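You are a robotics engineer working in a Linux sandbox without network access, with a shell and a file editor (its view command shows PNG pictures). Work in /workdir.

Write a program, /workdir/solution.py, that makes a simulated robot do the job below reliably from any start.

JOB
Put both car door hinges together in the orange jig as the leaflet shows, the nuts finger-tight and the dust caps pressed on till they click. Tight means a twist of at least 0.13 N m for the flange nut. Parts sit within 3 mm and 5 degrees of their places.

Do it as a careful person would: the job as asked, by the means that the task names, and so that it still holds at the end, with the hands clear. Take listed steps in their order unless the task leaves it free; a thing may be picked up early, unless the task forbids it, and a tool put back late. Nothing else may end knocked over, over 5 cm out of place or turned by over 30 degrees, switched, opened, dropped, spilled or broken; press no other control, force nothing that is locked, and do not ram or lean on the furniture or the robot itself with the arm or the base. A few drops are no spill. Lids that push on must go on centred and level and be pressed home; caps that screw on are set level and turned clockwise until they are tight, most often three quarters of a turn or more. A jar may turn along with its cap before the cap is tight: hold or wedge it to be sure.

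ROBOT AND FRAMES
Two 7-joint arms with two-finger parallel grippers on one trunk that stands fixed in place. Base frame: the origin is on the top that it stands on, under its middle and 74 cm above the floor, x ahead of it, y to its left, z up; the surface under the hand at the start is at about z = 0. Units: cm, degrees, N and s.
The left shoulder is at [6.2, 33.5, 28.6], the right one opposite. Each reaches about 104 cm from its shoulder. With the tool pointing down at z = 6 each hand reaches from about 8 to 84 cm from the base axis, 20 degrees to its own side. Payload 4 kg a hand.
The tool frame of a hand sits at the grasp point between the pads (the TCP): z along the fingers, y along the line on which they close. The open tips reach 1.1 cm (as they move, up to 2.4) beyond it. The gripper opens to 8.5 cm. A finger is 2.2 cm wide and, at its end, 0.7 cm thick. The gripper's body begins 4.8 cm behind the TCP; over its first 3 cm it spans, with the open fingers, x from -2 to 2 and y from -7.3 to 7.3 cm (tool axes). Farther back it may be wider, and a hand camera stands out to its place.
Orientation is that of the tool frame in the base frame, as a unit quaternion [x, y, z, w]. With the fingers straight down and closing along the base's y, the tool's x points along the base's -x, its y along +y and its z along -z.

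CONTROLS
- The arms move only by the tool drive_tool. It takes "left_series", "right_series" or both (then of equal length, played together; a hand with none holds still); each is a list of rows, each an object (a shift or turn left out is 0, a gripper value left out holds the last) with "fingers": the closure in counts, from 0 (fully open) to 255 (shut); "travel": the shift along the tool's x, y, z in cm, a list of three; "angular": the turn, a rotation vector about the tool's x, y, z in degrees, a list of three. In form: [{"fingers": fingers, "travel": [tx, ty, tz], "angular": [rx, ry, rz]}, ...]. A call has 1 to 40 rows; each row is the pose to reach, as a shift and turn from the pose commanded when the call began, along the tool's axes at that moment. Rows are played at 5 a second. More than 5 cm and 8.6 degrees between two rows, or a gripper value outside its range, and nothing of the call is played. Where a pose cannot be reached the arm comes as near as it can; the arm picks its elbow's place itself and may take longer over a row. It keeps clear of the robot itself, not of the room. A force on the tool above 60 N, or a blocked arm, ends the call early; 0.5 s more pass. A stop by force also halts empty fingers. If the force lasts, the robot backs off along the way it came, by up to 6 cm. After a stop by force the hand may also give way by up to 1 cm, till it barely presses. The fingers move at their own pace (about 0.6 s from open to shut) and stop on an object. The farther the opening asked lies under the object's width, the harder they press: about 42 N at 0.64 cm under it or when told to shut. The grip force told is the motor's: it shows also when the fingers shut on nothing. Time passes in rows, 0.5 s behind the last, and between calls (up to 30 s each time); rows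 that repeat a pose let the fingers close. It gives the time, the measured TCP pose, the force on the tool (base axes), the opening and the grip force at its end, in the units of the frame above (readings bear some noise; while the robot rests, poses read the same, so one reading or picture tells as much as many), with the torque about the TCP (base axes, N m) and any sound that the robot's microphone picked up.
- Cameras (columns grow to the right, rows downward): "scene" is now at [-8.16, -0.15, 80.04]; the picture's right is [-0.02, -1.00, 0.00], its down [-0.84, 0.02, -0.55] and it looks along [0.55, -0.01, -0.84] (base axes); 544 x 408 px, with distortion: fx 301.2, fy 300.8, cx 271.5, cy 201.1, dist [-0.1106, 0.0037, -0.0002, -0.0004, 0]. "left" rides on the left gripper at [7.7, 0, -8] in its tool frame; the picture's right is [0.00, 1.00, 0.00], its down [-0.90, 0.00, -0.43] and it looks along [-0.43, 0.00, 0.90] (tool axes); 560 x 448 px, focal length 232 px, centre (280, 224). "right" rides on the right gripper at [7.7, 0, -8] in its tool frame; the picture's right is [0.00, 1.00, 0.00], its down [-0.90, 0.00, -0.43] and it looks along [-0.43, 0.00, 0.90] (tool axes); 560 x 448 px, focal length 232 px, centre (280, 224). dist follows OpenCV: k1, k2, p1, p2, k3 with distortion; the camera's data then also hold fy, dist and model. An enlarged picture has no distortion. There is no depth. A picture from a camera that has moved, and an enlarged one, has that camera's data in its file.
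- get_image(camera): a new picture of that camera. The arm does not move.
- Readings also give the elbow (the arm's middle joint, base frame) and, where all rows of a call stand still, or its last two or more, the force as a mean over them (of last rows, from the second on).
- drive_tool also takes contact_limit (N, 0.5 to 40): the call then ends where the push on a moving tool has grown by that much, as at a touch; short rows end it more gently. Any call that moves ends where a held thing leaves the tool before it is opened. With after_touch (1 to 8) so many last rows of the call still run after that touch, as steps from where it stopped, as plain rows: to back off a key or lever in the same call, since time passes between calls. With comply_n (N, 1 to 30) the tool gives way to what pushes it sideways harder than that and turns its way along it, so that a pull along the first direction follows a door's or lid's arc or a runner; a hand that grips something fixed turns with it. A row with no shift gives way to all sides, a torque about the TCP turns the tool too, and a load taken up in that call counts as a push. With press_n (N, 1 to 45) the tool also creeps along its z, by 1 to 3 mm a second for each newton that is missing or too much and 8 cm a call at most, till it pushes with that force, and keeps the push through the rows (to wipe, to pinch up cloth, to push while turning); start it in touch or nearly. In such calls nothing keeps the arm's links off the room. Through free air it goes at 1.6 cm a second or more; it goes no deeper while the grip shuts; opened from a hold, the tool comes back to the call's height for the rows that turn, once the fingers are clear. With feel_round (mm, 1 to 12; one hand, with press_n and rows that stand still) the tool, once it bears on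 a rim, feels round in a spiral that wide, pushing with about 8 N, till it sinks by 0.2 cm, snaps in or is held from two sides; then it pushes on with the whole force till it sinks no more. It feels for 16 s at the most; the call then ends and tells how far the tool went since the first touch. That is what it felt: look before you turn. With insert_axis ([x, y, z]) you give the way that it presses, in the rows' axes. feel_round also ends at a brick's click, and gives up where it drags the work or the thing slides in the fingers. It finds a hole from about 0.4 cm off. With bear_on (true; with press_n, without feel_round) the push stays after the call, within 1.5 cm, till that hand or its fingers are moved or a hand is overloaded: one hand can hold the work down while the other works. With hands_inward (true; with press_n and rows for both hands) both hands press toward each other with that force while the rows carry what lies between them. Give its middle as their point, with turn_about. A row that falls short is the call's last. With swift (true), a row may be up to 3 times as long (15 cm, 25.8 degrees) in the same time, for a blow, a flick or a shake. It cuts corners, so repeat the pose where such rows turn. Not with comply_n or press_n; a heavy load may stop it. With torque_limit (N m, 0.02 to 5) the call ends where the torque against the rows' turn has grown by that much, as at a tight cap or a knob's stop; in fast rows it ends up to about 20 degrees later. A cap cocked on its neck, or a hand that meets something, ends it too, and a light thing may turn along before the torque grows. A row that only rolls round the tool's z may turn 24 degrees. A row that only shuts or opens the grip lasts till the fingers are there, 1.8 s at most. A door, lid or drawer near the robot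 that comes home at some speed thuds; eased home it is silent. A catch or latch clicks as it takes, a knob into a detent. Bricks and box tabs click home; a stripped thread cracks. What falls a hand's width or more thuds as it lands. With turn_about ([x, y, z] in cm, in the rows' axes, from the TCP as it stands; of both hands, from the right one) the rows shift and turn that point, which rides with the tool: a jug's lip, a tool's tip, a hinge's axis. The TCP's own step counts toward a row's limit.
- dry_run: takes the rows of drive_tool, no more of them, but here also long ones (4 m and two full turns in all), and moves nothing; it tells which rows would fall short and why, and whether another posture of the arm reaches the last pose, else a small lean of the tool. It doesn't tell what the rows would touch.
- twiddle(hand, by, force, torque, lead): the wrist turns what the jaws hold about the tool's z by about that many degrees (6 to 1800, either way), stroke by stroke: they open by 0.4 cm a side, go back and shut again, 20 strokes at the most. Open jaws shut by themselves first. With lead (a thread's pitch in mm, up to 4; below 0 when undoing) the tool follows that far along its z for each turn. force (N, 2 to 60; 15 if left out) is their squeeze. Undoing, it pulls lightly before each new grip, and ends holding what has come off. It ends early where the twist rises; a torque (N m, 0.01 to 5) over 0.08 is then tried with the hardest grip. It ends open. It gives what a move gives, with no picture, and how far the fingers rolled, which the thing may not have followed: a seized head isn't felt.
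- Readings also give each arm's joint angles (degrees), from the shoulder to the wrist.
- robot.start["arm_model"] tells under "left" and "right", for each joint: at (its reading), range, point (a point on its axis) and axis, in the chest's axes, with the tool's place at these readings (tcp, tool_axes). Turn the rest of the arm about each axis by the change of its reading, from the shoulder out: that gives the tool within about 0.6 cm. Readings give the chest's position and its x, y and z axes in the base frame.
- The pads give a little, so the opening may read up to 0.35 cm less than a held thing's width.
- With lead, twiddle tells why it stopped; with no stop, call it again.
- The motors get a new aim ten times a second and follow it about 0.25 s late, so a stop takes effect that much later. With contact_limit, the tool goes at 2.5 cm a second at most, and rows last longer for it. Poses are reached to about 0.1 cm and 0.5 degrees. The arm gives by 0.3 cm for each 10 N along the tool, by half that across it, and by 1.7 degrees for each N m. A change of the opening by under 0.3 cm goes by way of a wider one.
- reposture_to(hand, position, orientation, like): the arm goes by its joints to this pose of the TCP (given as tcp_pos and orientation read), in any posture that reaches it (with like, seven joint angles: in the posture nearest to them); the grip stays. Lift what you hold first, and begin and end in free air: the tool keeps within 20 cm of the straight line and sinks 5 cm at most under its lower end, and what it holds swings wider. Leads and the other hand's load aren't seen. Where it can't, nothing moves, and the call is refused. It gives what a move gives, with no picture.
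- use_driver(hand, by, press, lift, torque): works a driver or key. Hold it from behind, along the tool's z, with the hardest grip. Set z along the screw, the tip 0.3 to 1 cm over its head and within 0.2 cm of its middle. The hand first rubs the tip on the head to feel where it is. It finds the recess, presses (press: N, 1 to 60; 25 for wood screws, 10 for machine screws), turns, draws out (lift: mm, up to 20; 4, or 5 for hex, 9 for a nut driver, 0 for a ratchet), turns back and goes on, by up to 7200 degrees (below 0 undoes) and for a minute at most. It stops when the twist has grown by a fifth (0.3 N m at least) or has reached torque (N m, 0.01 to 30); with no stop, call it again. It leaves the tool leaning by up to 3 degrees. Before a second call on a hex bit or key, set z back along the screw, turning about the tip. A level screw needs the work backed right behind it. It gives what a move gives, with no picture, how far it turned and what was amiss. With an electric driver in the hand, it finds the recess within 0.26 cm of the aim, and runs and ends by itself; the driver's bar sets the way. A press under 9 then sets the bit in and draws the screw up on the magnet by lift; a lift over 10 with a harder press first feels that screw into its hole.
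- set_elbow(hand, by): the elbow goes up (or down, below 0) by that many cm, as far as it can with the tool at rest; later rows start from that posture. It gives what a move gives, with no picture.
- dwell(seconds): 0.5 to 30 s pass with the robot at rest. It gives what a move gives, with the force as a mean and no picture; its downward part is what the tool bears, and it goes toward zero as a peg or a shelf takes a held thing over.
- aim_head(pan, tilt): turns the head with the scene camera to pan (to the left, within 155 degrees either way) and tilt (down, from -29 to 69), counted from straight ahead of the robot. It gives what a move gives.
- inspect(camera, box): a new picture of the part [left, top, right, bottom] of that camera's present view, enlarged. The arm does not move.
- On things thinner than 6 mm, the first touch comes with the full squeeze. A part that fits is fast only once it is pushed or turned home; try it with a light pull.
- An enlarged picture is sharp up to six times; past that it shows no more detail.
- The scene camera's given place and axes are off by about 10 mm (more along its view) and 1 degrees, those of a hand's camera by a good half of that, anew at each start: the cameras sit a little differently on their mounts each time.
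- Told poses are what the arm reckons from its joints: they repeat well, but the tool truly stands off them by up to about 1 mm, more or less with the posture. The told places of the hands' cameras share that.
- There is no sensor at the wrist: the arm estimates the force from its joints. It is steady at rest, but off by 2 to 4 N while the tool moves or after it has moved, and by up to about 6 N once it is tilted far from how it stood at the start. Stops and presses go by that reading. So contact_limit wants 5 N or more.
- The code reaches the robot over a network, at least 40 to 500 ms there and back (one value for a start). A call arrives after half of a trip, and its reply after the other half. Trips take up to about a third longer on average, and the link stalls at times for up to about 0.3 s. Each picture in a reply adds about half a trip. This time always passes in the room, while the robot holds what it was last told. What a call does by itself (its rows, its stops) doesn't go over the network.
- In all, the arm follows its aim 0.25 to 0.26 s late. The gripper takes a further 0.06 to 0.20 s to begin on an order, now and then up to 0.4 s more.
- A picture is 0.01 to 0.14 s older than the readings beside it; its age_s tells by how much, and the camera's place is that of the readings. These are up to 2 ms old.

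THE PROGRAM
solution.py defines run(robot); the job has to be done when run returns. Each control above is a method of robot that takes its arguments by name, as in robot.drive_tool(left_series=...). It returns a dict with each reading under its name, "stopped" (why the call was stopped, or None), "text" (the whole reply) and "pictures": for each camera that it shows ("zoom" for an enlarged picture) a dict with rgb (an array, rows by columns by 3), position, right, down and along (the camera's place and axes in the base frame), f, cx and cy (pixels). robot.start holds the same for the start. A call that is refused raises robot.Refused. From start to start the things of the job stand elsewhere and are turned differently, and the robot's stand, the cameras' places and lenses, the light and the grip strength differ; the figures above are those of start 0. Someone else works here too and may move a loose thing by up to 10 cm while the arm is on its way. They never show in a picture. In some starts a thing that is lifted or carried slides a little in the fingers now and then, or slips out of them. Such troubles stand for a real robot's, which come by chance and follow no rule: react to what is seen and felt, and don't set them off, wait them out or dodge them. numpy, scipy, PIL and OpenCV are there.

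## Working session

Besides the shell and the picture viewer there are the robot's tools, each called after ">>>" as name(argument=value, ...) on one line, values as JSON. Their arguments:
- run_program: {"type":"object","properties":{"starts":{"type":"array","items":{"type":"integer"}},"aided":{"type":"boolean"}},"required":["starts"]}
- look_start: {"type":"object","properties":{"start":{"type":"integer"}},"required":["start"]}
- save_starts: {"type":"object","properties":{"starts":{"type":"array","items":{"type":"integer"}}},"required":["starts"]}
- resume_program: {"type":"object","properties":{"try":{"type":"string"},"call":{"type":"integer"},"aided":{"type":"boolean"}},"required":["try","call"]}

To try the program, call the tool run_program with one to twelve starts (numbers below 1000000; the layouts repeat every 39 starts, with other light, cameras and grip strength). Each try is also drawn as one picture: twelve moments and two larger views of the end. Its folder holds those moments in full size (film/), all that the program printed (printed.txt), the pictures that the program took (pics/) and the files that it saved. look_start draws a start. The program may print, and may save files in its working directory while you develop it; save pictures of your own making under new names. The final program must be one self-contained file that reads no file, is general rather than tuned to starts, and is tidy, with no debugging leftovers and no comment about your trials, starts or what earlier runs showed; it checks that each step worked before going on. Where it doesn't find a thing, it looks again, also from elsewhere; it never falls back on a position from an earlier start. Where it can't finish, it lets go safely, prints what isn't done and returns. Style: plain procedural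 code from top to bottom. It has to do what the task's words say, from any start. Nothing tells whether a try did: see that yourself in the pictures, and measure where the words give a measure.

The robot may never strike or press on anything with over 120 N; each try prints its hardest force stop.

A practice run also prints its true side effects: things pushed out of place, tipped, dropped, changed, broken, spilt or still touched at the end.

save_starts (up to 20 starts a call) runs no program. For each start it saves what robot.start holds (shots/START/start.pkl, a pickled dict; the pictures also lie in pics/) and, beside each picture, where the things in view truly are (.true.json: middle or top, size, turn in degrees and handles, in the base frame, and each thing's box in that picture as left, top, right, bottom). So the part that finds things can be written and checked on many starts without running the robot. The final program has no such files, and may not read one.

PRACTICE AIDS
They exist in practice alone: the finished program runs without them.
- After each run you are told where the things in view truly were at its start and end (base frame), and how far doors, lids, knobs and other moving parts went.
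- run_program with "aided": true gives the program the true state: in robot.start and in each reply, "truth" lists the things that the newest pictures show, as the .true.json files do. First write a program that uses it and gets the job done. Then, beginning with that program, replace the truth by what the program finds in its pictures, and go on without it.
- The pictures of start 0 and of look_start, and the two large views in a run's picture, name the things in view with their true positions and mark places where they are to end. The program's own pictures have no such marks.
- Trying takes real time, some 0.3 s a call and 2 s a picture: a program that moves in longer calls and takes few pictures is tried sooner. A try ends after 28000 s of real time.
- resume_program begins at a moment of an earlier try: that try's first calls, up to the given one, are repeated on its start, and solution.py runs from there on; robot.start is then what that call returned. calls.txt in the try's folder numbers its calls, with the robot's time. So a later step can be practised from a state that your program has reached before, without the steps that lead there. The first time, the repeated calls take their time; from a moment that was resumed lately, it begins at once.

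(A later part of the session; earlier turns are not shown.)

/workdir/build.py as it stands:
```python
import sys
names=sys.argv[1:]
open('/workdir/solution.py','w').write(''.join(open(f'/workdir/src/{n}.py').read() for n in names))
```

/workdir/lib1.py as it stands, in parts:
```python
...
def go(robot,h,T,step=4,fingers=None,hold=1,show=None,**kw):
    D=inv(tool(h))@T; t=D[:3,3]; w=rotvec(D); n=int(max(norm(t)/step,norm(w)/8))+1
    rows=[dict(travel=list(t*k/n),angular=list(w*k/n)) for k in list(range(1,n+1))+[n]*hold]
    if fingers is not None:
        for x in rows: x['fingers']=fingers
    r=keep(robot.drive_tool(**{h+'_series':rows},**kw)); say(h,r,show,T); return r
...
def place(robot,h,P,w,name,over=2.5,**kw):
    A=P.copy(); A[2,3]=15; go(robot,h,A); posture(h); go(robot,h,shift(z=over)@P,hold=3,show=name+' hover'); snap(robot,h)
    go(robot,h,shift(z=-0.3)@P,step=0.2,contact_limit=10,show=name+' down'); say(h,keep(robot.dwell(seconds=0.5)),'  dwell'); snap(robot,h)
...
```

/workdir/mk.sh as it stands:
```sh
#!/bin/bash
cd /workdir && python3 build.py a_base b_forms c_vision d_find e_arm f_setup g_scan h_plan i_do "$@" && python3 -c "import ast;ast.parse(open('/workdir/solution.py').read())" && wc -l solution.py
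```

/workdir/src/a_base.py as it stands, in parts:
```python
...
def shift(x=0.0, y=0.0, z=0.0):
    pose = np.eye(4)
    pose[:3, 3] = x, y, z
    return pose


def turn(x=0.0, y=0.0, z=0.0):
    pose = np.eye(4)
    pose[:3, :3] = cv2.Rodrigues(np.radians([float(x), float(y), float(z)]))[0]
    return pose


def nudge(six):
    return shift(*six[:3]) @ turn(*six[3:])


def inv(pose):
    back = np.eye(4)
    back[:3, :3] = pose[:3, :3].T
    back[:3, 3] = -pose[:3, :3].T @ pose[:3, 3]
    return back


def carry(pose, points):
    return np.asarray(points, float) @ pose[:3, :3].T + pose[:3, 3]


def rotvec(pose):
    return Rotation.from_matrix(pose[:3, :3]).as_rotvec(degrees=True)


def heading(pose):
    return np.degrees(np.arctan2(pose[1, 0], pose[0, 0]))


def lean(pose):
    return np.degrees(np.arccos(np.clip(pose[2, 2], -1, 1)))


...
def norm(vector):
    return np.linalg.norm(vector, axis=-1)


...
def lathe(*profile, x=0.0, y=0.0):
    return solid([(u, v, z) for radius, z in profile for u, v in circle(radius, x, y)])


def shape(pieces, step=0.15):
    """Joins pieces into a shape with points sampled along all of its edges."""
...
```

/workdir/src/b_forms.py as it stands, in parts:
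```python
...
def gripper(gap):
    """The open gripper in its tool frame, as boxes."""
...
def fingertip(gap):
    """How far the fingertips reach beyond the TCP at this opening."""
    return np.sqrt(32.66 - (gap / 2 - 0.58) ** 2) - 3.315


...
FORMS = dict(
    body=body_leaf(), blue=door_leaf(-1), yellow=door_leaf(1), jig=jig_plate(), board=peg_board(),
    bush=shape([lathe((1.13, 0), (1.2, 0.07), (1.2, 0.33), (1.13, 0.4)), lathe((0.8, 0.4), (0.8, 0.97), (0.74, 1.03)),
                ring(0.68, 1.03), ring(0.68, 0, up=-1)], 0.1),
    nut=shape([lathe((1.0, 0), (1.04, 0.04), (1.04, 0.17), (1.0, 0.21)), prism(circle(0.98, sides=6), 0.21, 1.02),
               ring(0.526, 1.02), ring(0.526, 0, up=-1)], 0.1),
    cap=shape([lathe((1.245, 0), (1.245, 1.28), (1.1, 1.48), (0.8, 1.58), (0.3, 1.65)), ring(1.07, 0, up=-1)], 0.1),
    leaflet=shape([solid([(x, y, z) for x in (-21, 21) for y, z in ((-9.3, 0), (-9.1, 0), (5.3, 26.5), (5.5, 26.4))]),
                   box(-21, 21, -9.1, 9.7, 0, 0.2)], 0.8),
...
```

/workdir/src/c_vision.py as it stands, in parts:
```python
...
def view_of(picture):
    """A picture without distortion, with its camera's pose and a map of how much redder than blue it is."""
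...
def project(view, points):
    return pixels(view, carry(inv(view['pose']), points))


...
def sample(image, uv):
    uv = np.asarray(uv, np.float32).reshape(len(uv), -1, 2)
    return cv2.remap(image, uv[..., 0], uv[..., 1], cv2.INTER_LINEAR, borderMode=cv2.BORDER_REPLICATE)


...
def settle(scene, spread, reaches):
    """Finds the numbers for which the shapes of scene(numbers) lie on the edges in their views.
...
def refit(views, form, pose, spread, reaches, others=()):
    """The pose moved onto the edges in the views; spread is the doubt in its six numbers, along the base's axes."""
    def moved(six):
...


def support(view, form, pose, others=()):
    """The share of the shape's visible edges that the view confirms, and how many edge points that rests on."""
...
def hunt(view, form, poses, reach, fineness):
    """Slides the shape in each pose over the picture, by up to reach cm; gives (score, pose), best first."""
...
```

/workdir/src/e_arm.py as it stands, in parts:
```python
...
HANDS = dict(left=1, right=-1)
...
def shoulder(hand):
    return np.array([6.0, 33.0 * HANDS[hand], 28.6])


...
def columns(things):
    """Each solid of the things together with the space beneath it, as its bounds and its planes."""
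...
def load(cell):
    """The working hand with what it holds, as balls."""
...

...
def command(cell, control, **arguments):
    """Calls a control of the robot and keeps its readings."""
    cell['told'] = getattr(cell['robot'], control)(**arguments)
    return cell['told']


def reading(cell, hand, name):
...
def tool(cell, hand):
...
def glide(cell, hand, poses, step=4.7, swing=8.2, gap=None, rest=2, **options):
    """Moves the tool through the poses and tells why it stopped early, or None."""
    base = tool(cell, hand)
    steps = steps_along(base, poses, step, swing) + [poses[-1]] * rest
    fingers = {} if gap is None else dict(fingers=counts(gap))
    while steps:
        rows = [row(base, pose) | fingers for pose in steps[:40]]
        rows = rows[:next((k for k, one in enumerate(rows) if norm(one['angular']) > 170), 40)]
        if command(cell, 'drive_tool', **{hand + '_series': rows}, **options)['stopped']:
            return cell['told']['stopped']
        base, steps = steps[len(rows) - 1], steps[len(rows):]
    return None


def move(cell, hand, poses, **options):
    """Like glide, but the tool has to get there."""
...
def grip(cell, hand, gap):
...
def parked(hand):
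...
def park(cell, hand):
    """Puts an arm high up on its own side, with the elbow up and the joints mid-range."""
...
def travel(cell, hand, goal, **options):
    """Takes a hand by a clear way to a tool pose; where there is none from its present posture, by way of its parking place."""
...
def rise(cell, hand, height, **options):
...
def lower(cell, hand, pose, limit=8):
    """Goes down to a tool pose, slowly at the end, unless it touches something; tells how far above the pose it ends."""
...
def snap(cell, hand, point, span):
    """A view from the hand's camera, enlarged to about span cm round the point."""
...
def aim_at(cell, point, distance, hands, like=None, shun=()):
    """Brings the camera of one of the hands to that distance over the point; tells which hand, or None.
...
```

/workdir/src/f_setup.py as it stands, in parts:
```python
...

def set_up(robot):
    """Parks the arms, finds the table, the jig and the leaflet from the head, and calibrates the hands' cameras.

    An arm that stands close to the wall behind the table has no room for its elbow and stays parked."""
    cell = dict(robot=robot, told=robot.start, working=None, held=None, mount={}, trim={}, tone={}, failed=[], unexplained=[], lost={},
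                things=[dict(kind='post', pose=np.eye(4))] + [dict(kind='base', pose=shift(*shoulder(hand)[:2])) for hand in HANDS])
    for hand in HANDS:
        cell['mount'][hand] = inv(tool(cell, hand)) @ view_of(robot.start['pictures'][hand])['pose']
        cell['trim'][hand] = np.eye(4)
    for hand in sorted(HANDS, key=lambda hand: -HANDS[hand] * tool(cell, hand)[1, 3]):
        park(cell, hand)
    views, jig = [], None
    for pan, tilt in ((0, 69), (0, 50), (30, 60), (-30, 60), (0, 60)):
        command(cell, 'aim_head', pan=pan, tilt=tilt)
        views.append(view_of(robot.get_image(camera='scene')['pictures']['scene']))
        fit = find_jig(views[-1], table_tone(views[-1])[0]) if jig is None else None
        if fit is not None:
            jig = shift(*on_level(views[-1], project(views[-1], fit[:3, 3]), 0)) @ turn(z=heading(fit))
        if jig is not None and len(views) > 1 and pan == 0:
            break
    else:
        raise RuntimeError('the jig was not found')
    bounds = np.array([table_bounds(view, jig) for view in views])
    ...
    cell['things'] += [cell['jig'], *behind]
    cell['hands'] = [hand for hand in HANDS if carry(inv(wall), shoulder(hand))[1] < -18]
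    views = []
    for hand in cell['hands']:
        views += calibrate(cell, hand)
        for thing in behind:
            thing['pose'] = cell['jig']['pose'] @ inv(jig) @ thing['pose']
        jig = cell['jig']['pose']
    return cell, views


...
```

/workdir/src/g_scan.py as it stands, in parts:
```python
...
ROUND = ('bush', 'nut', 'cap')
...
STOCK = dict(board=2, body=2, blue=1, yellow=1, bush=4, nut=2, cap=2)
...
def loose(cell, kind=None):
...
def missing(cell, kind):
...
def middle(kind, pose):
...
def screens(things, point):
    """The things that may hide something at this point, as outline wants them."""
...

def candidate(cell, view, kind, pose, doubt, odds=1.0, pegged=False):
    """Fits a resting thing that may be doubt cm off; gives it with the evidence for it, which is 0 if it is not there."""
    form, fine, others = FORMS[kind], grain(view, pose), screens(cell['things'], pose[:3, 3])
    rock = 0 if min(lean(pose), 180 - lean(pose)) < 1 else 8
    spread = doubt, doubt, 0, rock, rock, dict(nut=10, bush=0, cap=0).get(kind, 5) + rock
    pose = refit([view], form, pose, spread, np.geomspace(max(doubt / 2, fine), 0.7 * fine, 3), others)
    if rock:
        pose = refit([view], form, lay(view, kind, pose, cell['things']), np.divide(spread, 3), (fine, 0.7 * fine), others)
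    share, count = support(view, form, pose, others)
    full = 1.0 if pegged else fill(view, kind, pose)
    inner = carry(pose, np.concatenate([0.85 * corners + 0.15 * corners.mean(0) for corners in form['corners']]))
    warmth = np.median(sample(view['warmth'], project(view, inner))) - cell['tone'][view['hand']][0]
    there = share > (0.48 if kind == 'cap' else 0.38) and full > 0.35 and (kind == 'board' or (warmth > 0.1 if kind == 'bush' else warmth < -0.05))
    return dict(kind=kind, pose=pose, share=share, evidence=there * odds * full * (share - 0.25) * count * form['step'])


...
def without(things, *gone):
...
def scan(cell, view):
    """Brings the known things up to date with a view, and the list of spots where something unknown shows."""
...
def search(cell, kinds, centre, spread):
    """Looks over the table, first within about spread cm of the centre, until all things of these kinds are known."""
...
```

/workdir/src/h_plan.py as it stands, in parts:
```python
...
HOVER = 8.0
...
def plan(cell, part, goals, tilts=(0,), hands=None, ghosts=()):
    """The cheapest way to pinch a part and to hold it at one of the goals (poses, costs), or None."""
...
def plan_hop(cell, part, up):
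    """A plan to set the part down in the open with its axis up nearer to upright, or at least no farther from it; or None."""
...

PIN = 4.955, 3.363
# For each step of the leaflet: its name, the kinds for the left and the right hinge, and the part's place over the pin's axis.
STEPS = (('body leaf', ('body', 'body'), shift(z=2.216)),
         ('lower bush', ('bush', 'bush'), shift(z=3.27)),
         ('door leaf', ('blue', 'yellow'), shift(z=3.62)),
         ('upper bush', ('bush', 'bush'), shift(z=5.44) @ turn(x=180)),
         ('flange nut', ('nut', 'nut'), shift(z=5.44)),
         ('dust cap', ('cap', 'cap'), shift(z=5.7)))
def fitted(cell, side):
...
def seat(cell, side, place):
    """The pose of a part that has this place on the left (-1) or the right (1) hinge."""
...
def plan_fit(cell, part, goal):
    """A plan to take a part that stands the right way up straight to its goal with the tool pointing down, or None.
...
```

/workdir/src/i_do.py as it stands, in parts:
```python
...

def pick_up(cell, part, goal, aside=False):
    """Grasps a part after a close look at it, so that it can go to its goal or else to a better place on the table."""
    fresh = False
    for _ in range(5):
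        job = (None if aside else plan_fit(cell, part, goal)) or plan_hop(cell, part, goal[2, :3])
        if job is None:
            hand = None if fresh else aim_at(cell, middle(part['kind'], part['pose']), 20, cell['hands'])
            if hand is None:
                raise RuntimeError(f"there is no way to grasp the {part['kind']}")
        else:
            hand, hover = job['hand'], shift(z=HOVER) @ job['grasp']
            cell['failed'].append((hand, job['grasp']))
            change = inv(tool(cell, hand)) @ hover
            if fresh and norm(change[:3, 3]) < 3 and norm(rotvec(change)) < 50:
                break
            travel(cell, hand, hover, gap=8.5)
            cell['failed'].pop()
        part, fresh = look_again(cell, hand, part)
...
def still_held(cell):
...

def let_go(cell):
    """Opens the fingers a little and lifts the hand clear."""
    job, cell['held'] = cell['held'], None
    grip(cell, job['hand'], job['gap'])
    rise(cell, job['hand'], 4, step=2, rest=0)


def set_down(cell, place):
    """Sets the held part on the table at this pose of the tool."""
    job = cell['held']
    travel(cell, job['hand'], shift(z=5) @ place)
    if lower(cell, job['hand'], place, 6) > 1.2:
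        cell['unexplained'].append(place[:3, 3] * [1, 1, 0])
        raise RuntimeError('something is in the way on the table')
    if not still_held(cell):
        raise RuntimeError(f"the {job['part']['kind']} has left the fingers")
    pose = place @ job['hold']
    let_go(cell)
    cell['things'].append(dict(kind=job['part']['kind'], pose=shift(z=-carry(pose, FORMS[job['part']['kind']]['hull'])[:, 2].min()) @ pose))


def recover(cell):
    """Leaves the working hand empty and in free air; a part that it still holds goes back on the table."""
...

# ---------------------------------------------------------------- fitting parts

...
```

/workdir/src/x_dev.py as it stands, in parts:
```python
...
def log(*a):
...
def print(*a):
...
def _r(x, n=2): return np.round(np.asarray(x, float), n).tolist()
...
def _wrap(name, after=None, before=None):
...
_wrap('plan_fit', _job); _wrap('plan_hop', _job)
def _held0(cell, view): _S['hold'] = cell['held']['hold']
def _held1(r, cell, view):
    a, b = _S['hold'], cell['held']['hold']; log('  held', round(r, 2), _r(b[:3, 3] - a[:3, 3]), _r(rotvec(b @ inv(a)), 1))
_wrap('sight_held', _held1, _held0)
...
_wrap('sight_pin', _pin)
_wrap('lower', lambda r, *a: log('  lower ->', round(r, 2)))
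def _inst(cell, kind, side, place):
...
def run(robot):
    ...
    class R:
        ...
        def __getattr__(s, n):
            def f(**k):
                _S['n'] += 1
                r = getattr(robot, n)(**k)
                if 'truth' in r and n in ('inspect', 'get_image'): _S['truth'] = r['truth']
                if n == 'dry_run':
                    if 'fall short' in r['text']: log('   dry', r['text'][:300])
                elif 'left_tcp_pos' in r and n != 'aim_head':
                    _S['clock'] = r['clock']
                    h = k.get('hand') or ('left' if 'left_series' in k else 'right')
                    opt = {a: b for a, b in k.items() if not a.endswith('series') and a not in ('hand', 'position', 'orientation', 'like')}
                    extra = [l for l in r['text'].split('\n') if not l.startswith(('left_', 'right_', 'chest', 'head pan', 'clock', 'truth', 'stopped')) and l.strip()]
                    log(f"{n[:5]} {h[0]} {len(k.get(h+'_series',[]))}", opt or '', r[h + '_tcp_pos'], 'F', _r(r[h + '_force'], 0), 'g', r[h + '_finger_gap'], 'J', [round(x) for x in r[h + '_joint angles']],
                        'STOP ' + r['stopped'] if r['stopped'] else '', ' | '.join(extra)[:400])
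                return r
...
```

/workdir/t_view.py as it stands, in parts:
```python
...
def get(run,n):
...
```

```bash
cd /workdir && cp -r src src_v1 && python3 - <<'EOF'
s=open('src/e_arm.py').read()
s=s.replace('''    """Calls a control of the robot and keeps its readings."""
    cell['told'] = getattr(cell['robot'], control)(**arguments)
''','''    """Calls a control of the robot, keeps its readings and listens for a click."""
    cell['told'] = getattr(cell['robot'], control)(**arguments)
    cell['clicked'] |= 'heard: snap' in cell['told']['text']
''')
s=s.replace('''    """Moves the tool through the poses and tells why it stopped early, or None."""
    base = tool(cell, hand)
    steps =''','''    """Moves the tool through the poses and tells why it stopped early, or None.

    Rows count from the place last commanded, round which the readings scatter; that place is kept as the hand's aim."""
    base = tool(cell, hand)
    if norm(cell['aim'][hand] - base[:3, 3]) < 0.17:
        base[:3, 3] = 0.6 * cell['aim'][hand] + 0.4 * base[:3, 3]
    steps =''')
s=s.replace('''            return cell['told']['stopped']
        base, steps = steps[len(rows) - 1], steps[len(rows):]
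    return None''','''            cell['aim'][hand] = tool(cell, hand)[:3, 3]
            return cell['told']['stopped']
        base, steps = steps[len(rows) - 1], steps[len(rows):]
        cell['aim'][hand] = base[:3, 3]
    return None''')
open('src/e_arm.py','w').write(s)
s=open('src/b_forms.py').read()
s=s.replace("    leaflet=shape([solid","    tip=shape([lathe((0.49, 3.9), (0.49, 4.31), (0.4, 4.43))], 0.05),\n    leaflet=shape([solid")
open('src/b_forms.py','w').write(s)
s=open('src/f_setup.py').read()
a=s.index('def set_up'); b=s.index("    for hand in sorted(HANDS")
s=s[:a]+'''def new_cell(robot):
    """All that the program knows about the robot and its table."""
    cell = dict(robot=robot, told=robot.start, working=None, held=None, clicked=False, aim={}, mount={}, trim={}, tone={},
                things=[dict(kind='post', pose=np.eye(4))], failed=[], unexplained=[], lost={})
    for hand in HANDS:
        cell['things'].append(dict(kind='base', pose=shift(*shoulder(hand)[:2])))
        cell['aim'][hand] = tool(cell, hand)[:3, 3]
        cell['mount'][hand] = inv(tool(cell, hand)) @ view_of(robot.start['pictures'][hand])['pose']
        cell['trim'][hand] = np.eye(4)
    return cell


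def set_up(cell):
    """Parks the arms, finds the table, the jig and the leaflet from the head, and calibrates the hands' cameras.

    An arm that stands close to the wall behind the table has no room for its elbow and stays parked."""
'''+s[b:]
s=s.replace("view_of(robot.get_image(","view_of(cell['robot'].get_image(").replace("    return cell, views\n","    return views\n")
open('src/f_setup.py','w').write(s)

s=open('src/i_do.py').read()
head=s[:s.index('# ---------------------------------------------------------------- fitting parts')]
head=head.replace('''def pick_up(cell, part, goal, aside=False):
    """Grasps a part after a close look at it, so that it can go to its goal or else to a better place on the table."""
    fresh = False
    for _ in range(5):
        job = (None if aside else plan_fit(cell, part, goal)) or plan_hop(cell, part, goal[2, :3])
        if job is None:
            hand = None if fresh else aim_at(cell, middle(part['kind'], part['pose']), 20, cell['hands'])
            if hand is None:
                raise RuntimeError(f"there is no way to grasp the {part['kind']}")
''','''def pick_up(cell, part, goal=None):
    """Grasps a part after a close look at it, so that it can go to its goal or else to a better place on the table.

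    Where a neighbour keeps the fingers from it, that one is grasped instead, to be set aside."""
    up = goal[2, :3] if goal is not None else np.array([0, 0, -1 if part['kind'] == 'bush' and lean(part['pose']) > 90 else 1])
    fresh = False
    for _ in range(5):
        job = (goal is not None and plan_fit(cell, part, goal)) or plan_hop(cell, part, up)
        if job is None:
            point = middle(part['kind'], part['pose'])
            hand = None if fresh else aim_at(cell, point, 20, cell['hands'])
            if hand is None:
                near = [(norm(middle(other['kind'], other['pose']) - point), k, other)
                        for k, other in enumerate(without(loose(cell), part)) if other['kind'] != 'board']
                if goal is None or not near or min(near)[0] > 9:
                    raise RuntimeError(f"there is no way to grasp the {part['kind']}")
                return pick_up(cell, min(near)[2])
''')
tail='''# ---------------------------------------------------------------- seeing the parts in the fingers and on the hinges

def sight_held(cell, view):
    """Measures how the part sits in the fingers. They centre it, so what it seems to lie to one side corrects the camera."""
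    job = cell['held']
    hand, form = job['hand'], FORMS[job['part']['kind']]
    pinch = tool(cell, hand) @ shift(z=fingertip(job['width']) - 0.5)
    start = inv(pinch) @ tool(cell, hand) @ job['hold']
    fingers = shape(gripper(reading(cell, hand, 'finger_gap') + 0.1)[1:], 9)
    fits = []
    for slide in (0.07, 0.25, 0.45, 0.7):
        for tilts in ((0,), (-16, -11, -6, 6, 11, 16)):
            first = inv(pinch) @ hunt(view, form, [pinch @ shift(z=slide) @ turn(y=tilt) @ start for tilt in tilts], 0.5, 0.025)[0][1]
            seen = view | dict(covers=[(fingers, tool(cell, hand) @ shift(y=(first @ inv(start))[1, 3]), 0.08)])
            six = settle(lambda six: [(seen, form, pinch @ nudge(six) @ first, ())], (0.05, 0.05, 0.01, 0.2, 0.5, 0.5), (0.04, 0.03, 0.02))
            moved = nudge(six) @ first @ inv(start)
            share = support(seen, form, pinch @ moved @ start)[0]
            fits.append((share - 0.35 * slide - 0.3 * abs(moved[0, 3]) - 0.012 * lean(moved), len(fits), share, moved))
    _, _, share, moved = max(fits)
    if share > 0.33 and abs(moved[1, 3]) < 0.35:
        job['hold'] = inv(tool(cell, hand)) @ pinch @ shift(y=-moved[1, 3]) @ moved @ start
        cell['trim'][hand] = cell['trim'][hand] @ shift(-moved[1, 3])
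        view['pose'] = view['pose'] @ shift(-moved[1, 3])


def sight_pin(cell, view, side, blind):
    """Measures where the pin of a hinge stands, though this (shape, pose, margin) may hide some of it; its parts go along."""
    if not fitted(cell, side):
        return
    body = fitted(cell, side)[0]
    others = screens(without(cell['things'], body), body['pose'][:3, 3]) + [blind]
    poses = [refit([view], FORMS['body'], shift(x, y) @ body['pose'], (0.1, 0.1, 0, 0, 0, 1), (0.08, 0.04, 0.03), others)
             for x in (0, -0.15, 0.15) for y in (0, -0.15, 0.15)]
    pose = max(poses, key=lambda pose: support(view, FORMS['body'], pose, others)[0])
    finer = refit([view], FORMS['tip'], pose, (0.08, 0.08, 0, 0, 0, 0), (0.06, 0.03, 0.02), others)
    share, count = support(view, FORMS['tip'], finer, others)
    pose = finer if share > 0.5 and count > 35 else pose
    for thing in fitted(cell, side)[1:]:
        thing['pose'] = shift(*pose[:3, 3] - body['pose'][:3, 3]) @ thing['pose']
    body['pose'] = pose


def sight_fitted(cell, view, kind, goal):
    """The pose of a part that sits at its goal on a hinge or is stuck above it, or None if the view shows none there."""
    form, centre = FORMS[kind], middle(kind, goal)
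    others = screens(cell['things'], centre)
    seated = [goal @ turn(z=spin) for spin in (range(0, 60, 10) if kind == 'nut' else (0,))]
    tilts = [np.eye(4)] + [turn(*carry(turn(z=way), (tilt, 0, 0))) for tilt in (10, 22) for way in range(0, 360, 45)]
    highest = 1.7 if kind == 'body' else 7.0 - carry(goal, form['hull'])[:, 2].min()
    stuck = [shift(*centre + (0, 0, height)) @ tilt @ shift(*-centre) @ pose
             for height in np.arange(0.3, highest, 0.35) for tilt in tilts for pose in seated[::2]]
    best = 0.36, None
    for poses, reach, handicap in ((seated, 0.3, 0), (stuck, 0.5, 0.12)):
        for _, pose in hunt(view, form, poses, reach, 0.03)[:4] if best[0] < 0.6 else []:
            pose = refit([view], form, pose, (0.08, 0.08, 0.06, 1, 1, 2), (0.08, 0.04, 0.03), others)
            if right_colour(cell, view, kind, pose):
                best = max(best, (support(view, form, pose, others)[0] - handicap, pose), key=lambda pair: pair[0])
    return best[1]


# ---------------------------------------------------------------- fitting parts

def aligned(cell, goal):
    """The tool pose that puts the held part at its goal; a round part keeps its heading."""
    job = cell['held']
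    now = tool(cell, job['hand'])
    part = now @ job['hold']
    spin = rotvec(goal @ inv(part))
    if job['part']['kind'] in ROUND:
        spin = np.degrees(np.cross(part[:3, 2], goal[:3, 2]))
    spin[:2] *= norm(spin[:2]) > 2
    return shift(*goal[:3, 3]) @ turn(*spin) @ shift(*-part[:3, 3]) @ now


def insert(cell, side, place):
    """Lines the held part up by sight over its place on a hinge, and lowers it there, feeling for the way in if need be.

    A nut goes as far as the start of the thread, a cap as far as its catch."""
    job = cell['held']
    hand, kind = job['hand'], job['part']['kind']
    start = shift(z=dict(nut=0.8, cap=0.28).get(kind, 0)) @ place
    slack = dict(nut=0.2, cap=0.25).get(kind, 0.45)
    height = (5.8 if kind == 'body' else 9.0) - carry(place, FORMS[kind]['hull'])[:, 2].min()
    hover = shift(z=height - 0.25 * (place[2, 2] < 0)) @ job['place']
    for attempt in range(3):
        travel(cell, hand, hover)
        check_held(cell)
        view = snap(cell, hand, middle(kind, tool(cell, hand) @ job['hold']) - (0, 0, 2), 9 if kind in ROUND else 14)
        sight_held(cell, view)
        sight_pin(cell, view, side, (FORMS[kind], tool(cell, hand) @ job['hold'], 0.1))
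        target = aligned(cell, seat(cell, side, start))
        for drop in (0.6, 1.2):
            move(cell, hand, [shift(z=hover[2, 3] - drop - target[2, 3]) @ target], rest=0)
        above = lower(cell, hand, shift(z=-0.15) @ target) - 0.15
        check_held(cell)
        if above > slack and (attempt or kind != 'cap'):
            command(cell, 'drive_tool', **{hand + '_series': [{}] * 3}, press_n=9, feel_round=4)
            above = tool(cell, hand)[2, 3] - target[2, 3]
            if above > slack:
                above = lower(cell, hand, shift(z=-0.15 - above) @ tool(cell, hand)) - 0.15
            check_held(cell)
        if above <= slack:
            return
        rise(cell, hand, hover[2, 3] - tool(cell, hand)[2, 3], step=1.5)
    raise RuntimeError(f'the {kind} does not go in')


def tighten(cell, hand):
    """Turns the nut between the fingers clockwise, and tells whether it has become tight."""
    for _ in range(4):
        stop = command(cell, 'twiddle', hand=hand, by=1800, force=15, torque=0.2, lead=PITCH)['stopped']
        if stop:
            return 'twist' in stop
    return False


def unscrew(cell, hand):
    """Turns the nut between the fingers back until it has come off."""
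    for _ in range(4):
        command(cell, 'twiddle', hand=hand, by=-1800, force=30, lead=-PITCH)
        if reading(cell, hand, 'finger_gap') < 2.15:
            return
    let_go(cell)
    raise RuntimeError('the nut does not come off')


def press(cell, hand, force):
    """Presses down with this force, and tells whether the cap has clicked."""
    command(cell, 'drive_tool', **{hand + '_series': [{}] * 10}, press_n=force)
    return cell['clicked']


def fit(cell, side, place):
    """Puts the held part on a hinge, tightens a nut, presses a cap home, and lets go."""
    job = cell['held']
    cell['clicked'] = False
    insert(cell, side, place)
    if job['part']['kind'] == 'nut':
        job['fast'] = tighten(cell, job['hand'])
    if job['part']['kind'] == 'cap':
        job['fast'] = press(cell, job['hand'], 18)
    let_go(cell)


def take_hold(cell, job, pose):
    """Grasps the part of a job once more, where it sits on the hinge below the hand."""
    hand, kind = job['hand'], job['part']['kind']
    grasp = shift(*middle(kind, pose) - middle(kind, job['place'] @ job['hold'])) @ job['place']
    move(cell, hand, [shift(z=4.5) @ grasp], gap=job['gap'] + 0.3, rest=4)
    if lower(cell, hand, grasp) > 0.4:
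        raise RuntimeError(f'the fingers met something above the {kind}')
    if grip(cell, hand, 0) < 0.6 * job['shut']:
        grip(cell, hand, job['gap'])
        raise RuntimeError(f'the fingers missed the {kind}')
    cell['held'] = job


def press_cap(cell, job, pose):
    """Presses on the top of a cap with the shut fingertips, and tells whether it has clicked."""
    touch = job['place'].copy()
    touch[:3, 3] = carry(pose, (0, 0, 1.65)) + (0, 0, fingertip(0))
    move(cell, job['hand'], [shift(z=2.5) @ touch], gap=0, rest=4)
    lower(cell, job['hand'], touch)
    clicked = press(cell, job['hand'], 30)
    rise(cell, job['hand'], 4, step=2)
    return clicked


def confirm(cell, job, side, place):
    """Looks at the hinge that a part was brought to, and tells whether that is home and fast.

    A nut that is still loose is turned on, a cap pressed on, and a part that is stuck goes back to the table."""
    hand, kind = job['hand'], job['part']['kind']
    for _ in range(4):
        travel(cell, hand, shift(z=HOVER) @ job['place'], gap=8.5)
        view = snap(cell, hand, middle(kind, seat(cell, side, place)), 14)
        sight_pin(cell, view, side, (FORMS[kind], seat(cell, side, place), 0.1))
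        goal = seat(cell, side, place)
        pose = sight_fitted(cell, view, kind, goal)
        if pose is None:
            cell['lost'].setdefault(kind, goal[:3, 3])
            return False
        off, fast = inv(goal) @ pose, job.get('fast', kind not in ('nut', 'cap'))
        home = norm(off[:3, 3]) < 0.35 and lean(off) < 5
        if fast and (home or kind == 'cap'):
            pose = shift(*pose[:2, 3], goal[2, 3]) @ shift(*-goal[:3, 3]) @ goal @ turn(z=heading(off))
            cell['things'].append(dict(kind=kind, pose=pose, side=side))
            return True
        if kind == 'cap' and lean(off) < 15:
            job['fast'] = press_cap(cell, job, pose) or (home and 'pressed' in job)
            job['pressed'] = True
            continue
        take_hold(cell, job, pose)
        if kind == 'nut' and not fast and lean(off) < 8:
            job['fast'] = tighten(cell, hand)
            let_go(cell)
            continue
        if kind == 'nut':
            unscrew(cell, hand)
        recover(cell)
        return False
    raise RuntimeError(f'the {kind} does not get home')


# ---------------------------------------------------------------- the job

def in_the_way(cell):
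    """A loose part that lies where the hinges will stand, or where they would keep the fingers from it."""
    ghosts = [dict(kind=kinds[side > 0], pose=seat(cell, side, place)) for _, kinds, place in STEPS for side in (-1, 1)]
    for part in loose(cell):
        if part['kind'] != 'board' and (np.abs(carry(inv(cell['jig']['pose']), middle(part['kind'], part['pose']))[:2] - (0, 2.9)) < (14, 7)).all():
            hull = carry(part['pose'], FORMS[part['kind']]['hull'])
            touches = any((hull @ planes[:, :3].T + planes[:, 3]).max(1).min() < 0.2 for _, _, planes in columns(ghosts))
            if (touches and hull[:, 2].max() > 2.1) or not plan(cell, part, (part['pose'][None], np.zeros(1)), ghosts=ghosts):
                return part
    return None


def fetch(cell, kind, goal, tidy):
    """Gets a part of this kind into a hand in a grasp that suits its goal, by way of the table where it needs another one.

    With tidy, parts that are in the way of the hinges are set aside first."""
    for _ in range(10):
        if missing(cell, kind):
            search(cell, [kind], cell['lost'].get(kind, goal[:3, 3]), 12 if kind in cell['lost'] else 45)
        if not loose(cell, kind):
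            raise RuntimeError(f'no {kind} was found')
        part = min(loose(cell, kind), key=lambda part: norm(part['pose'][:3, 3] - goal[:3, 3]) - 100 * part['pose'][2, 2] * goal[2, 2])
        blocking = in_the_way(cell) if tidy else None
        job = pick_up(cell, part, goal) if blocking is None or blocking is part else pick_up(cell, blocking)
        if 'direct' in job:
            return job
        set_down(cell, job['place'])
    raise RuntimeError(f'the {kind} does not come to stand the right way up')


def install(cell, kind, side, place):
    """Gets a part of this kind home on one hinge, trying anew after a mishap."""
    job = None
    for attempt in range(12):
        try:
            if job and missing(cell, kind) and confirm(cell, job, side, place):
                return
            job = None
            job = fetch(cell, kind, seat(cell, side, place), attempt % 4 < 2)
            fit(cell, side, place)
        except (RuntimeError, cell['robot'].Refused) as mishap:
            print(f'Trying anew: {mishap}.')
            recover(cell)
    raise RuntimeError(f'the {kind} could not be fitted')


def run(robot):
    cell = new_cell(robot)
    left_to_do = [(name, kind, side, place) for name, kinds, place in STEPS for side, kind in zip((-1, 1), kinds)]
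    try:
        for view in set_up(cell):
            scan(cell, view)
        search(cell, STOCK, cell['jig']['pose'][:3, 3], 45)
        while left_to_do:
            install(cell, *left_to_do[0][1:])
            left_to_do.pop(0)
        print('Both hinges are together.')
    except (RuntimeError, robot.Refused) as mishap:
        print(f'Stopped: {mishap}. Not done:', ', '.join(f"{'left' if side < 0 else 'right'} {name}" for name, _, side, _ in left_to_do))
        recover(cell)
    if cell['working']:
        park(cell, cell['working'])
'''
head=head.replace('''def let_go(cell):''','''def check_held(cell):
    if not still_held(cell):
        raise RuntimeError(f"the {cell['held']['part']['kind']} has left the fingers")


def let_go(cell):''').replace('''    if not still_held(cell):
        raise RuntimeError(f"the {job['part']['kind']} has left the fingers")
    pose = place''','''    check_held(cell)
    pose = place''')
open('src/i_do.py','w').write(head+tail)

s=open('src/h_plan.py').read()
s=s.replace("PIN = 4.955, 3.363\n","PIN = 4.955, 3.363\nPITCH = 1.5\n")
open('src/h_plan.py','w').write(s)
s=open('src/g_scan.py').read()
s=s.replace('''    inner = carry(pose, np.concatenate([0.85 * corners + 0.15 * corners.mean(0) for corners in form['corners']]))
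    warmth = np.median(sample(view['warmth'], project(view, inner))) - cell['tone'][view['hand']][0]
    there = share > (0.48 if kind == 'cap' else 0.38) and full > 0.35 and (kind == 'board' or (warmth > 0.1 if kind == 'bush' else warmth < -0.05))
''','''    there = share > (0.48 if kind == 'cap' else 0.38) and full > 0.35 and right_colour(cell, view, kind, pose)
''').replace('''def candidate(cell''','''def right_colour(cell, view, kind, pose):
    """Bushes are warmer in colour than the table, the other parts cooler."""
    inner = carry(pose, np.concatenate([0.85 * corners + 0.15 * corners.mean(0) for corners in FORMS[kind]['corners']]))
    warmth = np.median(sample(view['warmth'], project(view, inner))) - cell['tone'][view['hand']][0]
    return kind == 'board' or (warmth > 0.1 if kind == 'bush' else warmth < -0.05)


def candidate(cell''')
open('src/g_scan.py','w').write(s)
EOF
export OMP_NUM_THREADS=1 OPENBLAS_NUM_THREADS=1; cat > t_fit.py <<'EOF'
from t_view import *
import re
for run in sys.argv[1:]:
    for m in re.finditer(r'VIEW (\d+) call (\d+) (insert|in_place|confirm)',open(glob.glob(f'runs/{run}*/log.txt')[-1]).read()):
        cell,view,d=get(run,int(m[1])); hand=view['hand']; T=tool(cell,hand); cell['trim']={hand:np.eye(4)}; t=time.time()
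        side=1 if carry(inv(cell['jig']['pose']),T[:3,3])[0]>0 else -1
        if m[3]=='insert':
            job=cell['held']; kind=job['part']['kind']; h0=job['hold']
            sight_held(cell,view); sight_pin(cell,view,side,(FORMS[kind],T@job['hold'],0.1)); h=job['hold']
            print(run[-2:],m[1],hand,kind,'held',(middle(kind,h)-middle(kind,h0)).round(2),rotvec(h@inv(h0)).round(1),'trim',cell['trim'][hand][0,3].round(2),'pin',fitted(cell,side) and carry(inv(cell['jig']['pose']@shift(side*PIN[0],PIN[1])),fitted(cell,side)[0]['pose'][:3,3])[:2].round(2),f'{time.time()-t:.1f}s')
        else:
            if m[3]=='in_place': cell['things']=without(cell['things'],fitted(cell,side)[-1]); view['pose']=view['pose']@shift(-0.1*HANDS[hand])
            n=len(fitted(cell,side)); kind,place=STEPS[n][1][side>0],STEPS[n][2]
            sight_pin(cell,view,side,(FORMS[kind],seat(cell,side,place),0.1)); goal=seat(cell,side,place); p=sight_fitted(cell,view,kind,goal)
            txt='None' if p is None else f"{(inv(goal)@p)[:3,3].round(2)} lean {lean(inv(goal)@p):.1f} s {support(view,FORMS[kind],p,screens(cell['things'],goal[:3,3]))[0]:.2f}"
            t=time.time()-t; nxt=''
            if p is not None and n<5:
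                cell['things'].append(dict(kind=kind,pose=p,side=side)); k2=STEPS[n+1][1][side>0]; g2=seat(cell,side,STEPS[n+1][2]); q=sight_fitted(cell,view,k2,g2)
                nxt='' if q is None else f"FALSE {k2} {(inv(g2)@q)[:3,3].round(2)} {lean(inv(g2)@q):.0f} {support(view,FORMS[k2],q,screens(cell['things'],goal[:3,3]))[0]:.2f}"
            print('     ',m[1],kind,txt,f'{t:.1f}s',nxt)
EOF
(python3 t_fit.py 015_start64 > /tmp/1.txt & python3 t_fit.py 015_start70 > /tmp/2.txt; wait; cat /tmp/1.txt /tmp/2.txt)
```

```text
64 10 right body held [ 0.02 -0.    0.07] [0. 0. 0.] trim 0.11 pin [] 0.3s
      11 body [-0.03 -0.05  0.  ] lean 0.3 s 0.66 0.1s 
64 13 right body held [-0.    0.    0.07] [ 0.   0.  -0.1] trim 0.18 pin [] 0.3s
      14 body [ 0.02  0.05 -0.  ] lean 0.1 s 0.70 0.1s 
64 16 right bush held [0.09 0.   0.07] [-0. -0.  0.] trim 0.15 pin [-0.12 -0.04] 0.5s
      17 bush [ 0.    0.01 -0.01] lean 0.1 s 0.69 0.4s 
64 19 right bush held [-0.03  0.    0.07] [-0. -0.  0.] trim 0.1 pin [0.04 0.04] 0.5s
      20 bush [-0.   -0.   -0.01] lean 0.1 s 0.71 0.4s 
64 22 right blue held [0.01 0.   0.07] [-0.1 -0.1 -0. ] trim 0.14 pin [-0.12  0.03] 0.5s
      23 blue [0.03 0.01 0.05] lean 0.6 s 0.61 0.4s 
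64 25 left yellow held [ 0.1  -0.    0.07] [ 0. -0. -0.] trim -0.05 pin [0.04 0.07] 0.5s
      26 yellow [ 0.    0.06 -0.01] lean 0.3 s 0.76 0.4s 
64 28 right bush held [-0.04  0.    0.07] [-0.  -0.1 -0. ] trim 0.16 pin [-0.11 -0.03] 0.5s
      29 bush [-0.01 -0.02  0.  ] lean 0.0 s 0.78 0.3s 
64 31 left bush held [-0.01  0.    0.07] [-0.  0.  0.] trim -0.09 pin [0.01 0.09] 0.3s
      32 bush [ 0.   -0.    0.01] lean 0.1 s 0.87 0.2s 
64 34 left nut held [-0.01  0.    0.07] [-0.   0.   0.1] trim -0.08 pin [-0.08  0.07] 0.3s
      35 nut [ 0. -0. -0.] lean 0.2 s 0.67 0.3s FALSE cap [ 0.12 -0.05  0.  ] 0 0.40
64 40 right nut held [-0.05 -0.    0.07] [ 0. -0. -0.] trim 0.08 pin [0.04 0.05] 0.3s
      41 nut [ 0.   -0.01  0.  ] lean 0.3 s 0.65 0.3s FALSE cap [-0.15  0.34  0.  ] 0 0.46
64 43 right cap held [-0.17  0.    0.07] [-0.  0. -0.] trim 0.11 pin [0.02 0.1 ] 0.3s
      44 cap [-0.07 -0.06 -0.02] lean 0.1 s 0.81 0.3s 
64 46 right cap held [-0.06  0.    0.07] [-0. -0. -0.] trim 0.15 pin [-0.02  0.01] 0.4s
      47 cap [-0.22  0.12  0.  ] lean 0.1 s 0.61 0.4s 
70 10 right body held [ 0.03 -0.    0.07] [0.  0.1 0.1] trim 0.11 pin [] 0.2s
      11 body [-0.05  0.1   0.01] lean 0.0 s 0.75 0.1s 
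70 13 left body held [-0.03  0.01  0.07] [ 0.  -0.1 -0.3] trim -0.17 pin [] 0.2s
      14 body [0.07 0.07 0.01] lean 0.2 s 0.67 0.1s 
70 16 left bush held [ 0.05 -0.    0.07] [ 0.   0.1 -0. ] trim -0.1 pin [0.01 0.08] 0.3s
      17 bush [-0.   -0.   -0.01] lean 0.0 s 0.69 0.2s 
70 19 right bush held [ 0.09 -0.    0.07] [ 0.  0. -0.] trim 0.05 pin [-0.04  0.07] 0.3s
      20 bush [ 0.01 -0.   -0.01] lean 0.1 s 0.80 0.2s 
70 22 right blue held [0.01 0.   0.07] [-0.1 -0.1 -0. ] trim 0.11 pin [-0.13 -0.05] 0.3s
      23 blue [-0.04  0.05  0.01] lean 0.3 s 0.78 0.3s 
70 25 right yellow held [-0.06 -0.    0.07] [ 0.  -0.2  0.1] trim 0.11 pin [0.08 0.09] 0.3s
      26 yellow [ 0.01  0.06 -0.  ] lean 0.2 s 0.75 0.2s 
70 28 right bush held [-0.05  0.    0.07] [-0.   0.2 -0. ] trim 0.11 pin [-0.01  0.07] 0.3s
      29 bush [0.01 0.03 0.01] lean 0.1 s 0.85 0.3s 
70 31 right bush held [-0.02  0.    0.07] [-0.   0.1 -0. ] trim 0.08 pin [0.   0.05] 0.3s
      32 bush [0.   0.   0.01] lean 0.1 s 0.85 0.3s 
70 34 right nut held [-0.05  0.    0.07] [-0.  -0.1 -0. ] trim 0.1 pin [-0.01  0.01] 0.3s
70 38 left nut held [-0.04  0.    0.07] [-0.  -0.1 -0. ] trim -0.08 pin [0.05 0.03] 0.3s
      39 nut [-0.  0.  0.] lean 0.3 s 0.58 0.5s FALSE cap [ 0.38 -0.08 -0.01] 0 0.39
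70 53 left nut held [0.08 0.   0.07] [-0.  0. -0.] trim -0.13 pin [0.07 0.09] 0.3s
      54 nut [-0.01  0.    0.01] lean 0.3 s 0.59 0.5s FALSE cap [ 0.19 -0.32 -0.  ] 0 0.37
70 56 right cap held [-0.1  -0.    0.07] [ 0.  0. -0.] trim 0.12 pin [-0.1   0.05] 0.3s
      57 cap [ 0.09  0.   -0.01] lean 0.1 s 0.82 0.2s 
70 59 right cap held [ 0.01 -0.    0.07] [ 0. -0.  0.] trim 0.13 pin [0.   0.08] 0.3s
      60 cap [-0.05 -0.   -0.01] lean 0.0 s 0.79 0.3s 
```

```bash
cd /workdir && python3 - <<'EOF'
s=open('src/i_do.py').read()
s=s.replace("    best = 0.36, None\n","    best = 0.52 if kind == 'cap' else 0.38, None\n")
s=s.replace('''def press(cell, hand, force):
    """Presses down with this force, and tells whether the cap has clicked."""
    command(cell, 'drive_tool', **{hand + '_series': [{}] * 10}, press_n=force)
    return cell['clicked']
''','''def press(cell, hand, force):
    command(cell, 'drive_tool', **{hand + '_series': [{}] * 10}, press_n=force)
''')
s=s.replace('''    if job['part']['kind'] == 'nut':
        job['fast'] = tighten(cell, job['hand'])
    if job['part']['kind'] == 'cap':
        job['fast'] = press(cell, job['hand'], 18)
''','''    if job['part']['kind'] == 'nut':
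        job['tight'] = tighten(cell, job['hand'])
    if job['part']['kind'] == 'cap':
        press(cell, job['hand'], 18)
''')
s=s.replace('''"""Presses on the top of a cap with the shut fingertips, and tells whether it has clicked."""''','''"""Presses on the top of a cap with the shut fingertips."""''')
s=s.replace('''    clicked = press(cell, job['hand'], 30)
    rise(cell, job['hand'], 4, step=2)
    return clicked
''','''    press(cell, job['hand'], 30)
    rise(cell, job['hand'], 4, step=2)
''')
a=s.index("    for _ in range(4):\n        travel(cell, hand, shift(z=HOVER)"); b=s.index("    raise RuntimeError(f'the {kind} does not get home')")
s=s[:a]+'''    for attempt in range(4):
        travel(cell, hand, shift(z=HOVER) @ job['place'], gap=8.5)
        view = snap(cell, hand, middle(kind, seat(cell, side, place)), 14)
        sight_pin(cell, view, side, (FORMS[kind], seat(cell, side, place), 0.1))
        goal = seat(cell, side, place)
        pose = goal if kind == 'cap' and cell['clicked'] else sight_fitted(cell, view, kind, goal)
        if pose is None:
            return False
        off, fast = inv(goal) @ pose, dict(nut=job.get('tight'), cap=cell['clicked']).get(kind, True)
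        if fast and norm(off[:3, 3]) < 0.35 and lean(off) < 5:
            cell['things'].append(dict(kind=kind, pose=goal @ shift(*off[:2, 3]) @ turn(z=heading(off)), side=side))
            return True
        if kind == 'cap' and attempt == 0:
            press_cap(cell, job, pose)
            continue
        take_hold(cell, job, pose)
        if kind == 'nut' and not fast and lean(off) < 8 and attempt < 2:
            job['tight'] = tighten(cell, hand)
            let_go(cell)
            continue
        if kind == 'nut':
            unscrew(cell, hand)
        recover(cell)
        return False
'''+s[b:]
s=s.replace('''    job = cell['held']
    cell['clicked'] = False
    insert(''','''    job = cell['held']
    cell['clicked'], cell['lost'][job['part']['kind']] = False, seat(cell, side, place)[:3, 3]
    insert(''')
open('src/i_do.py','w').write(s)

s=open('src/x_dev.py').read()
s=s.replace("def _held0(cell, view): _S['hold'] = cell['held']['hold']","def _held0(cell, view): _S['hold'] = cell['held']['hold']; _S['trim'] = cell['trim'][view['hand']]")
s=s.replace("log('  held', round(r, 2), _r(b[:3, 3] - a[:3, 3]), _r(rotvec(b @ inv(a)), 1))","k = cell['held']['part']['kind']; log('  held', 'NOFIT' if a is b else '', _r(middle(k, b) - middle(k, a)), _r(rotvec(b @ inv(a)), 1), 'trim', _r((inv(_S['trim']) @ cell['trim'][view['hand']])[0, 3]))")
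s=s.replace("_wrap('lower', lambda r, *a: log('  lower ->', round(r, 2)))","""_wrap('lower', lambda r, cell, hand, pose, *a: log('  lower ->', round(r, 2), _r((tool(cell, hand) - pose)[:2, 3])))
_wrap('sight_fitted', lambda p, cell, view, kind, goal: log('  fitted', kind, None if p is None else f"{_r((inv(goal) @ p)[:3, 3])} lean {lean(inv(goal) @ p):.1f} s {support(view, FORMS[kind], p, screens(cell['things'], goal[:3, 3]))[0]:.2f}"))""")
s=s.replace("if not l.startswith(('left_', 'right_',","if not l.startswith(('left', 'right',")
s=s.replace("'STOP ' + r['stopped'] if","'STOP ' + r['stopped'].split('; the commanded')[0] if")
s=s.replace("extra = [l for l in r['text'].split('\\n') if not l.startswith(('left', 'right',","extra = [l for l in r['text'].split('\\n') if 'joints allow' not in l and not l.startswith(('left_', 'right_',")
open('src/x_dev.py','w').write(s)
EOF
cat > mkexp.py <<'EOF'
# mkexp.py state.pkl body.py : dev build whose run() starts from a saved cell and then runs body (has cell, robot)
import sys,pickle,base64,zlib,subprocess
st=pickle.load(open(sys.argv[1],'rb'))
for t in st['things']:
    t.pop('built',None); t.pop('columns',None)
st.pop('told')
blob=base64.b85encode(zlib.compress(pickle.dumps(st))).decode()
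body=''.join('    '+l for l in open(sys.argv[2]))
open('/workdir/src/x_exp.py','w').write(f'''

import pickle, base64, zlib
def run(robot):
    cell = dict(clicked=False) | pickle.loads(zlib.decompress(base64.b85decode({blob!r}))) | dict(robot=robot, told=robot.start)
    cell['aim'] = {{hand: tool(cell, hand)[:3, 3] for hand in HANDS}}
{body}
''')
subprocess.run(['/workdir/mk.sh','x_exp','x_dev'])
EOF
cat > /tmp/e1.py <<'EOF'
side, place = 1, STEPS[5][2]
def truth(tag):
    r = robot.get_image(camera=hand)
    print(tag, [(t['centre'], t['tilt']) for t in r['truth'] if t['name'] == 'dust cap'], 'clicked', cell['clicked'])
job = fetch(cell, 'cap', seat(cell, side, place), True); hand = job['hand']
cell['clicked'] = False
insert(cell, side, place); truth('inserted')
let_go(cell); truth('let go')
print('confirm', confirm(cell, job, side, place)); truth('end')
print([k for k in cell['told']])
EOF
python3 mkexp.py runs/015_start70/cell0348.pkl /tmp/e1.py; sed -n '346,351p' runs/015_start70/calls.txt
```

```text
1761 solution.py
346 1016.5 s drive_tool
347 1018.3 s drive_tool
348 1018.8 s inspect
349 1019.5 s dry_run
350 1022.7 s drive_tool
351 1023.1 s inspect
```

>>> resume_program(try="015_start70", call=348, aided=true)

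```text
start 70: the program ran to its end; ended at 1061 s after 29 calls; force stops 0; side effects: none; picture: runs/017_start70/film.png
truly, at the start (base frame, cm): body leaf middle [14.9, 16.4, 2.2], turned 145.0 degrees; blue dotted door leaf middle [38.1, 14.2, 2.0], turned 89.0 degrees; flanged bush middle [36.3, 27.6, 2.0], turned 84.0 degrees; flanged bush middle [35.7, 22.3, 2.0], turned 84.0 degrees; body leaf middle [22.2, -25.3, 2.2], turned 162.0 degrees; yellow dotted door leaf middle [15.4, -5.8, 2.0], turned 18.0 degrees; flanged bush middle [36.7, -31.6, 2.0], turned 72.0 degrees; flanged bush middle [35.1, -36.7, 2.0], turned 72.0 degrees; flange nut middle [38.0, -4.9, 0.5], turned -63.0 degrees; dust cap middle [30.6, 15.5, 0.8], turned -42.0 degrees; flange nut middle [28.3, -33.9, 0.5], turned -37.0 degrees; dust cap middle [45.0, -15.1, 0.8], turned 128.0 degrees; leaflet middle [64.6, -2.0, 13.3], turned -85.0 degrees; peg board middle [38.7, 24.7, 1.1], turned -96.0 degrees; peg board middle [38.5, -34.9, 1.1], turned -108.0 degrees
truly, at the end (base frame, cm): body leaf middle [29.4, 0.1, 4.4], turned -90.0 degrees; blue dotted door leaf middle [27.2, 1.5, 5.6], turned -89.0 degrees; flanged bush middle [28.8, 0.1, 3.7], turned 90.0 degrees; flanged bush middle [28.8, 0.0, 4.9], turned 16.0 degrees; body leaf middle [29.5, -9.9, 4.4], turned -90.0 degrees; yellow dotted door leaf middle [27.3, -11.4, 5.6], turned -89.0 degrees; flanged bush middle [28.8, -9.9, 4.9], turned 161.0 degrees; flange nut middle [28.8, -9.9, 5.9], turned -32.0 degrees; dust cap middle [28.8, 0.1, 6.5], turned -27.0 degrees; dust cap middle [28.8, -9.9, 6.5], turned 160.0 degrees; peg board middle [38.5, -34.9, 1.1], turned -108.0 degrees; leaflet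 middle [64.6, -2.0, 13.3], turned -85.0 degrees; peg board middle [38.6, 24.6, 1.1], turned -96.0 degrees
1041 inserted [([28.8, 0.1, 6.5], 0), ([28.9, -9.9, 6.8], 0)] clicked False
1044 let go [([28.8, 0.1, 6.5], 0), ([28.8, -9.9, 6.6], 0)] clicked False
1059 confirm True
1059 end [([28.8, 0.1, 6.5], 0), ([28.8, -9.9, 6.5], 0)] clicked True
1059 ['stopped', 'text', 'clock', 'left_tcp_pos', 'left_orientation', 'left_force', 'left_mean force', 'left_ft_torque', 'left_finger_gap', 'left_grasp_force', 'left_joint angles', 'left_elbow', 'right_tcp_pos', 'right_orientation', 'right_force', 'right_mean force', 'right_ft_torque', 'right_finger_gap', 'right_grasp_force', 'right_joint angles', 'right_elbow', "right joints allow a turn about the tool's z of", 'chest position', 'chest axes', 'head pan, tilt', 'truth', 'pictures']
end 1059.2 real 1181
```

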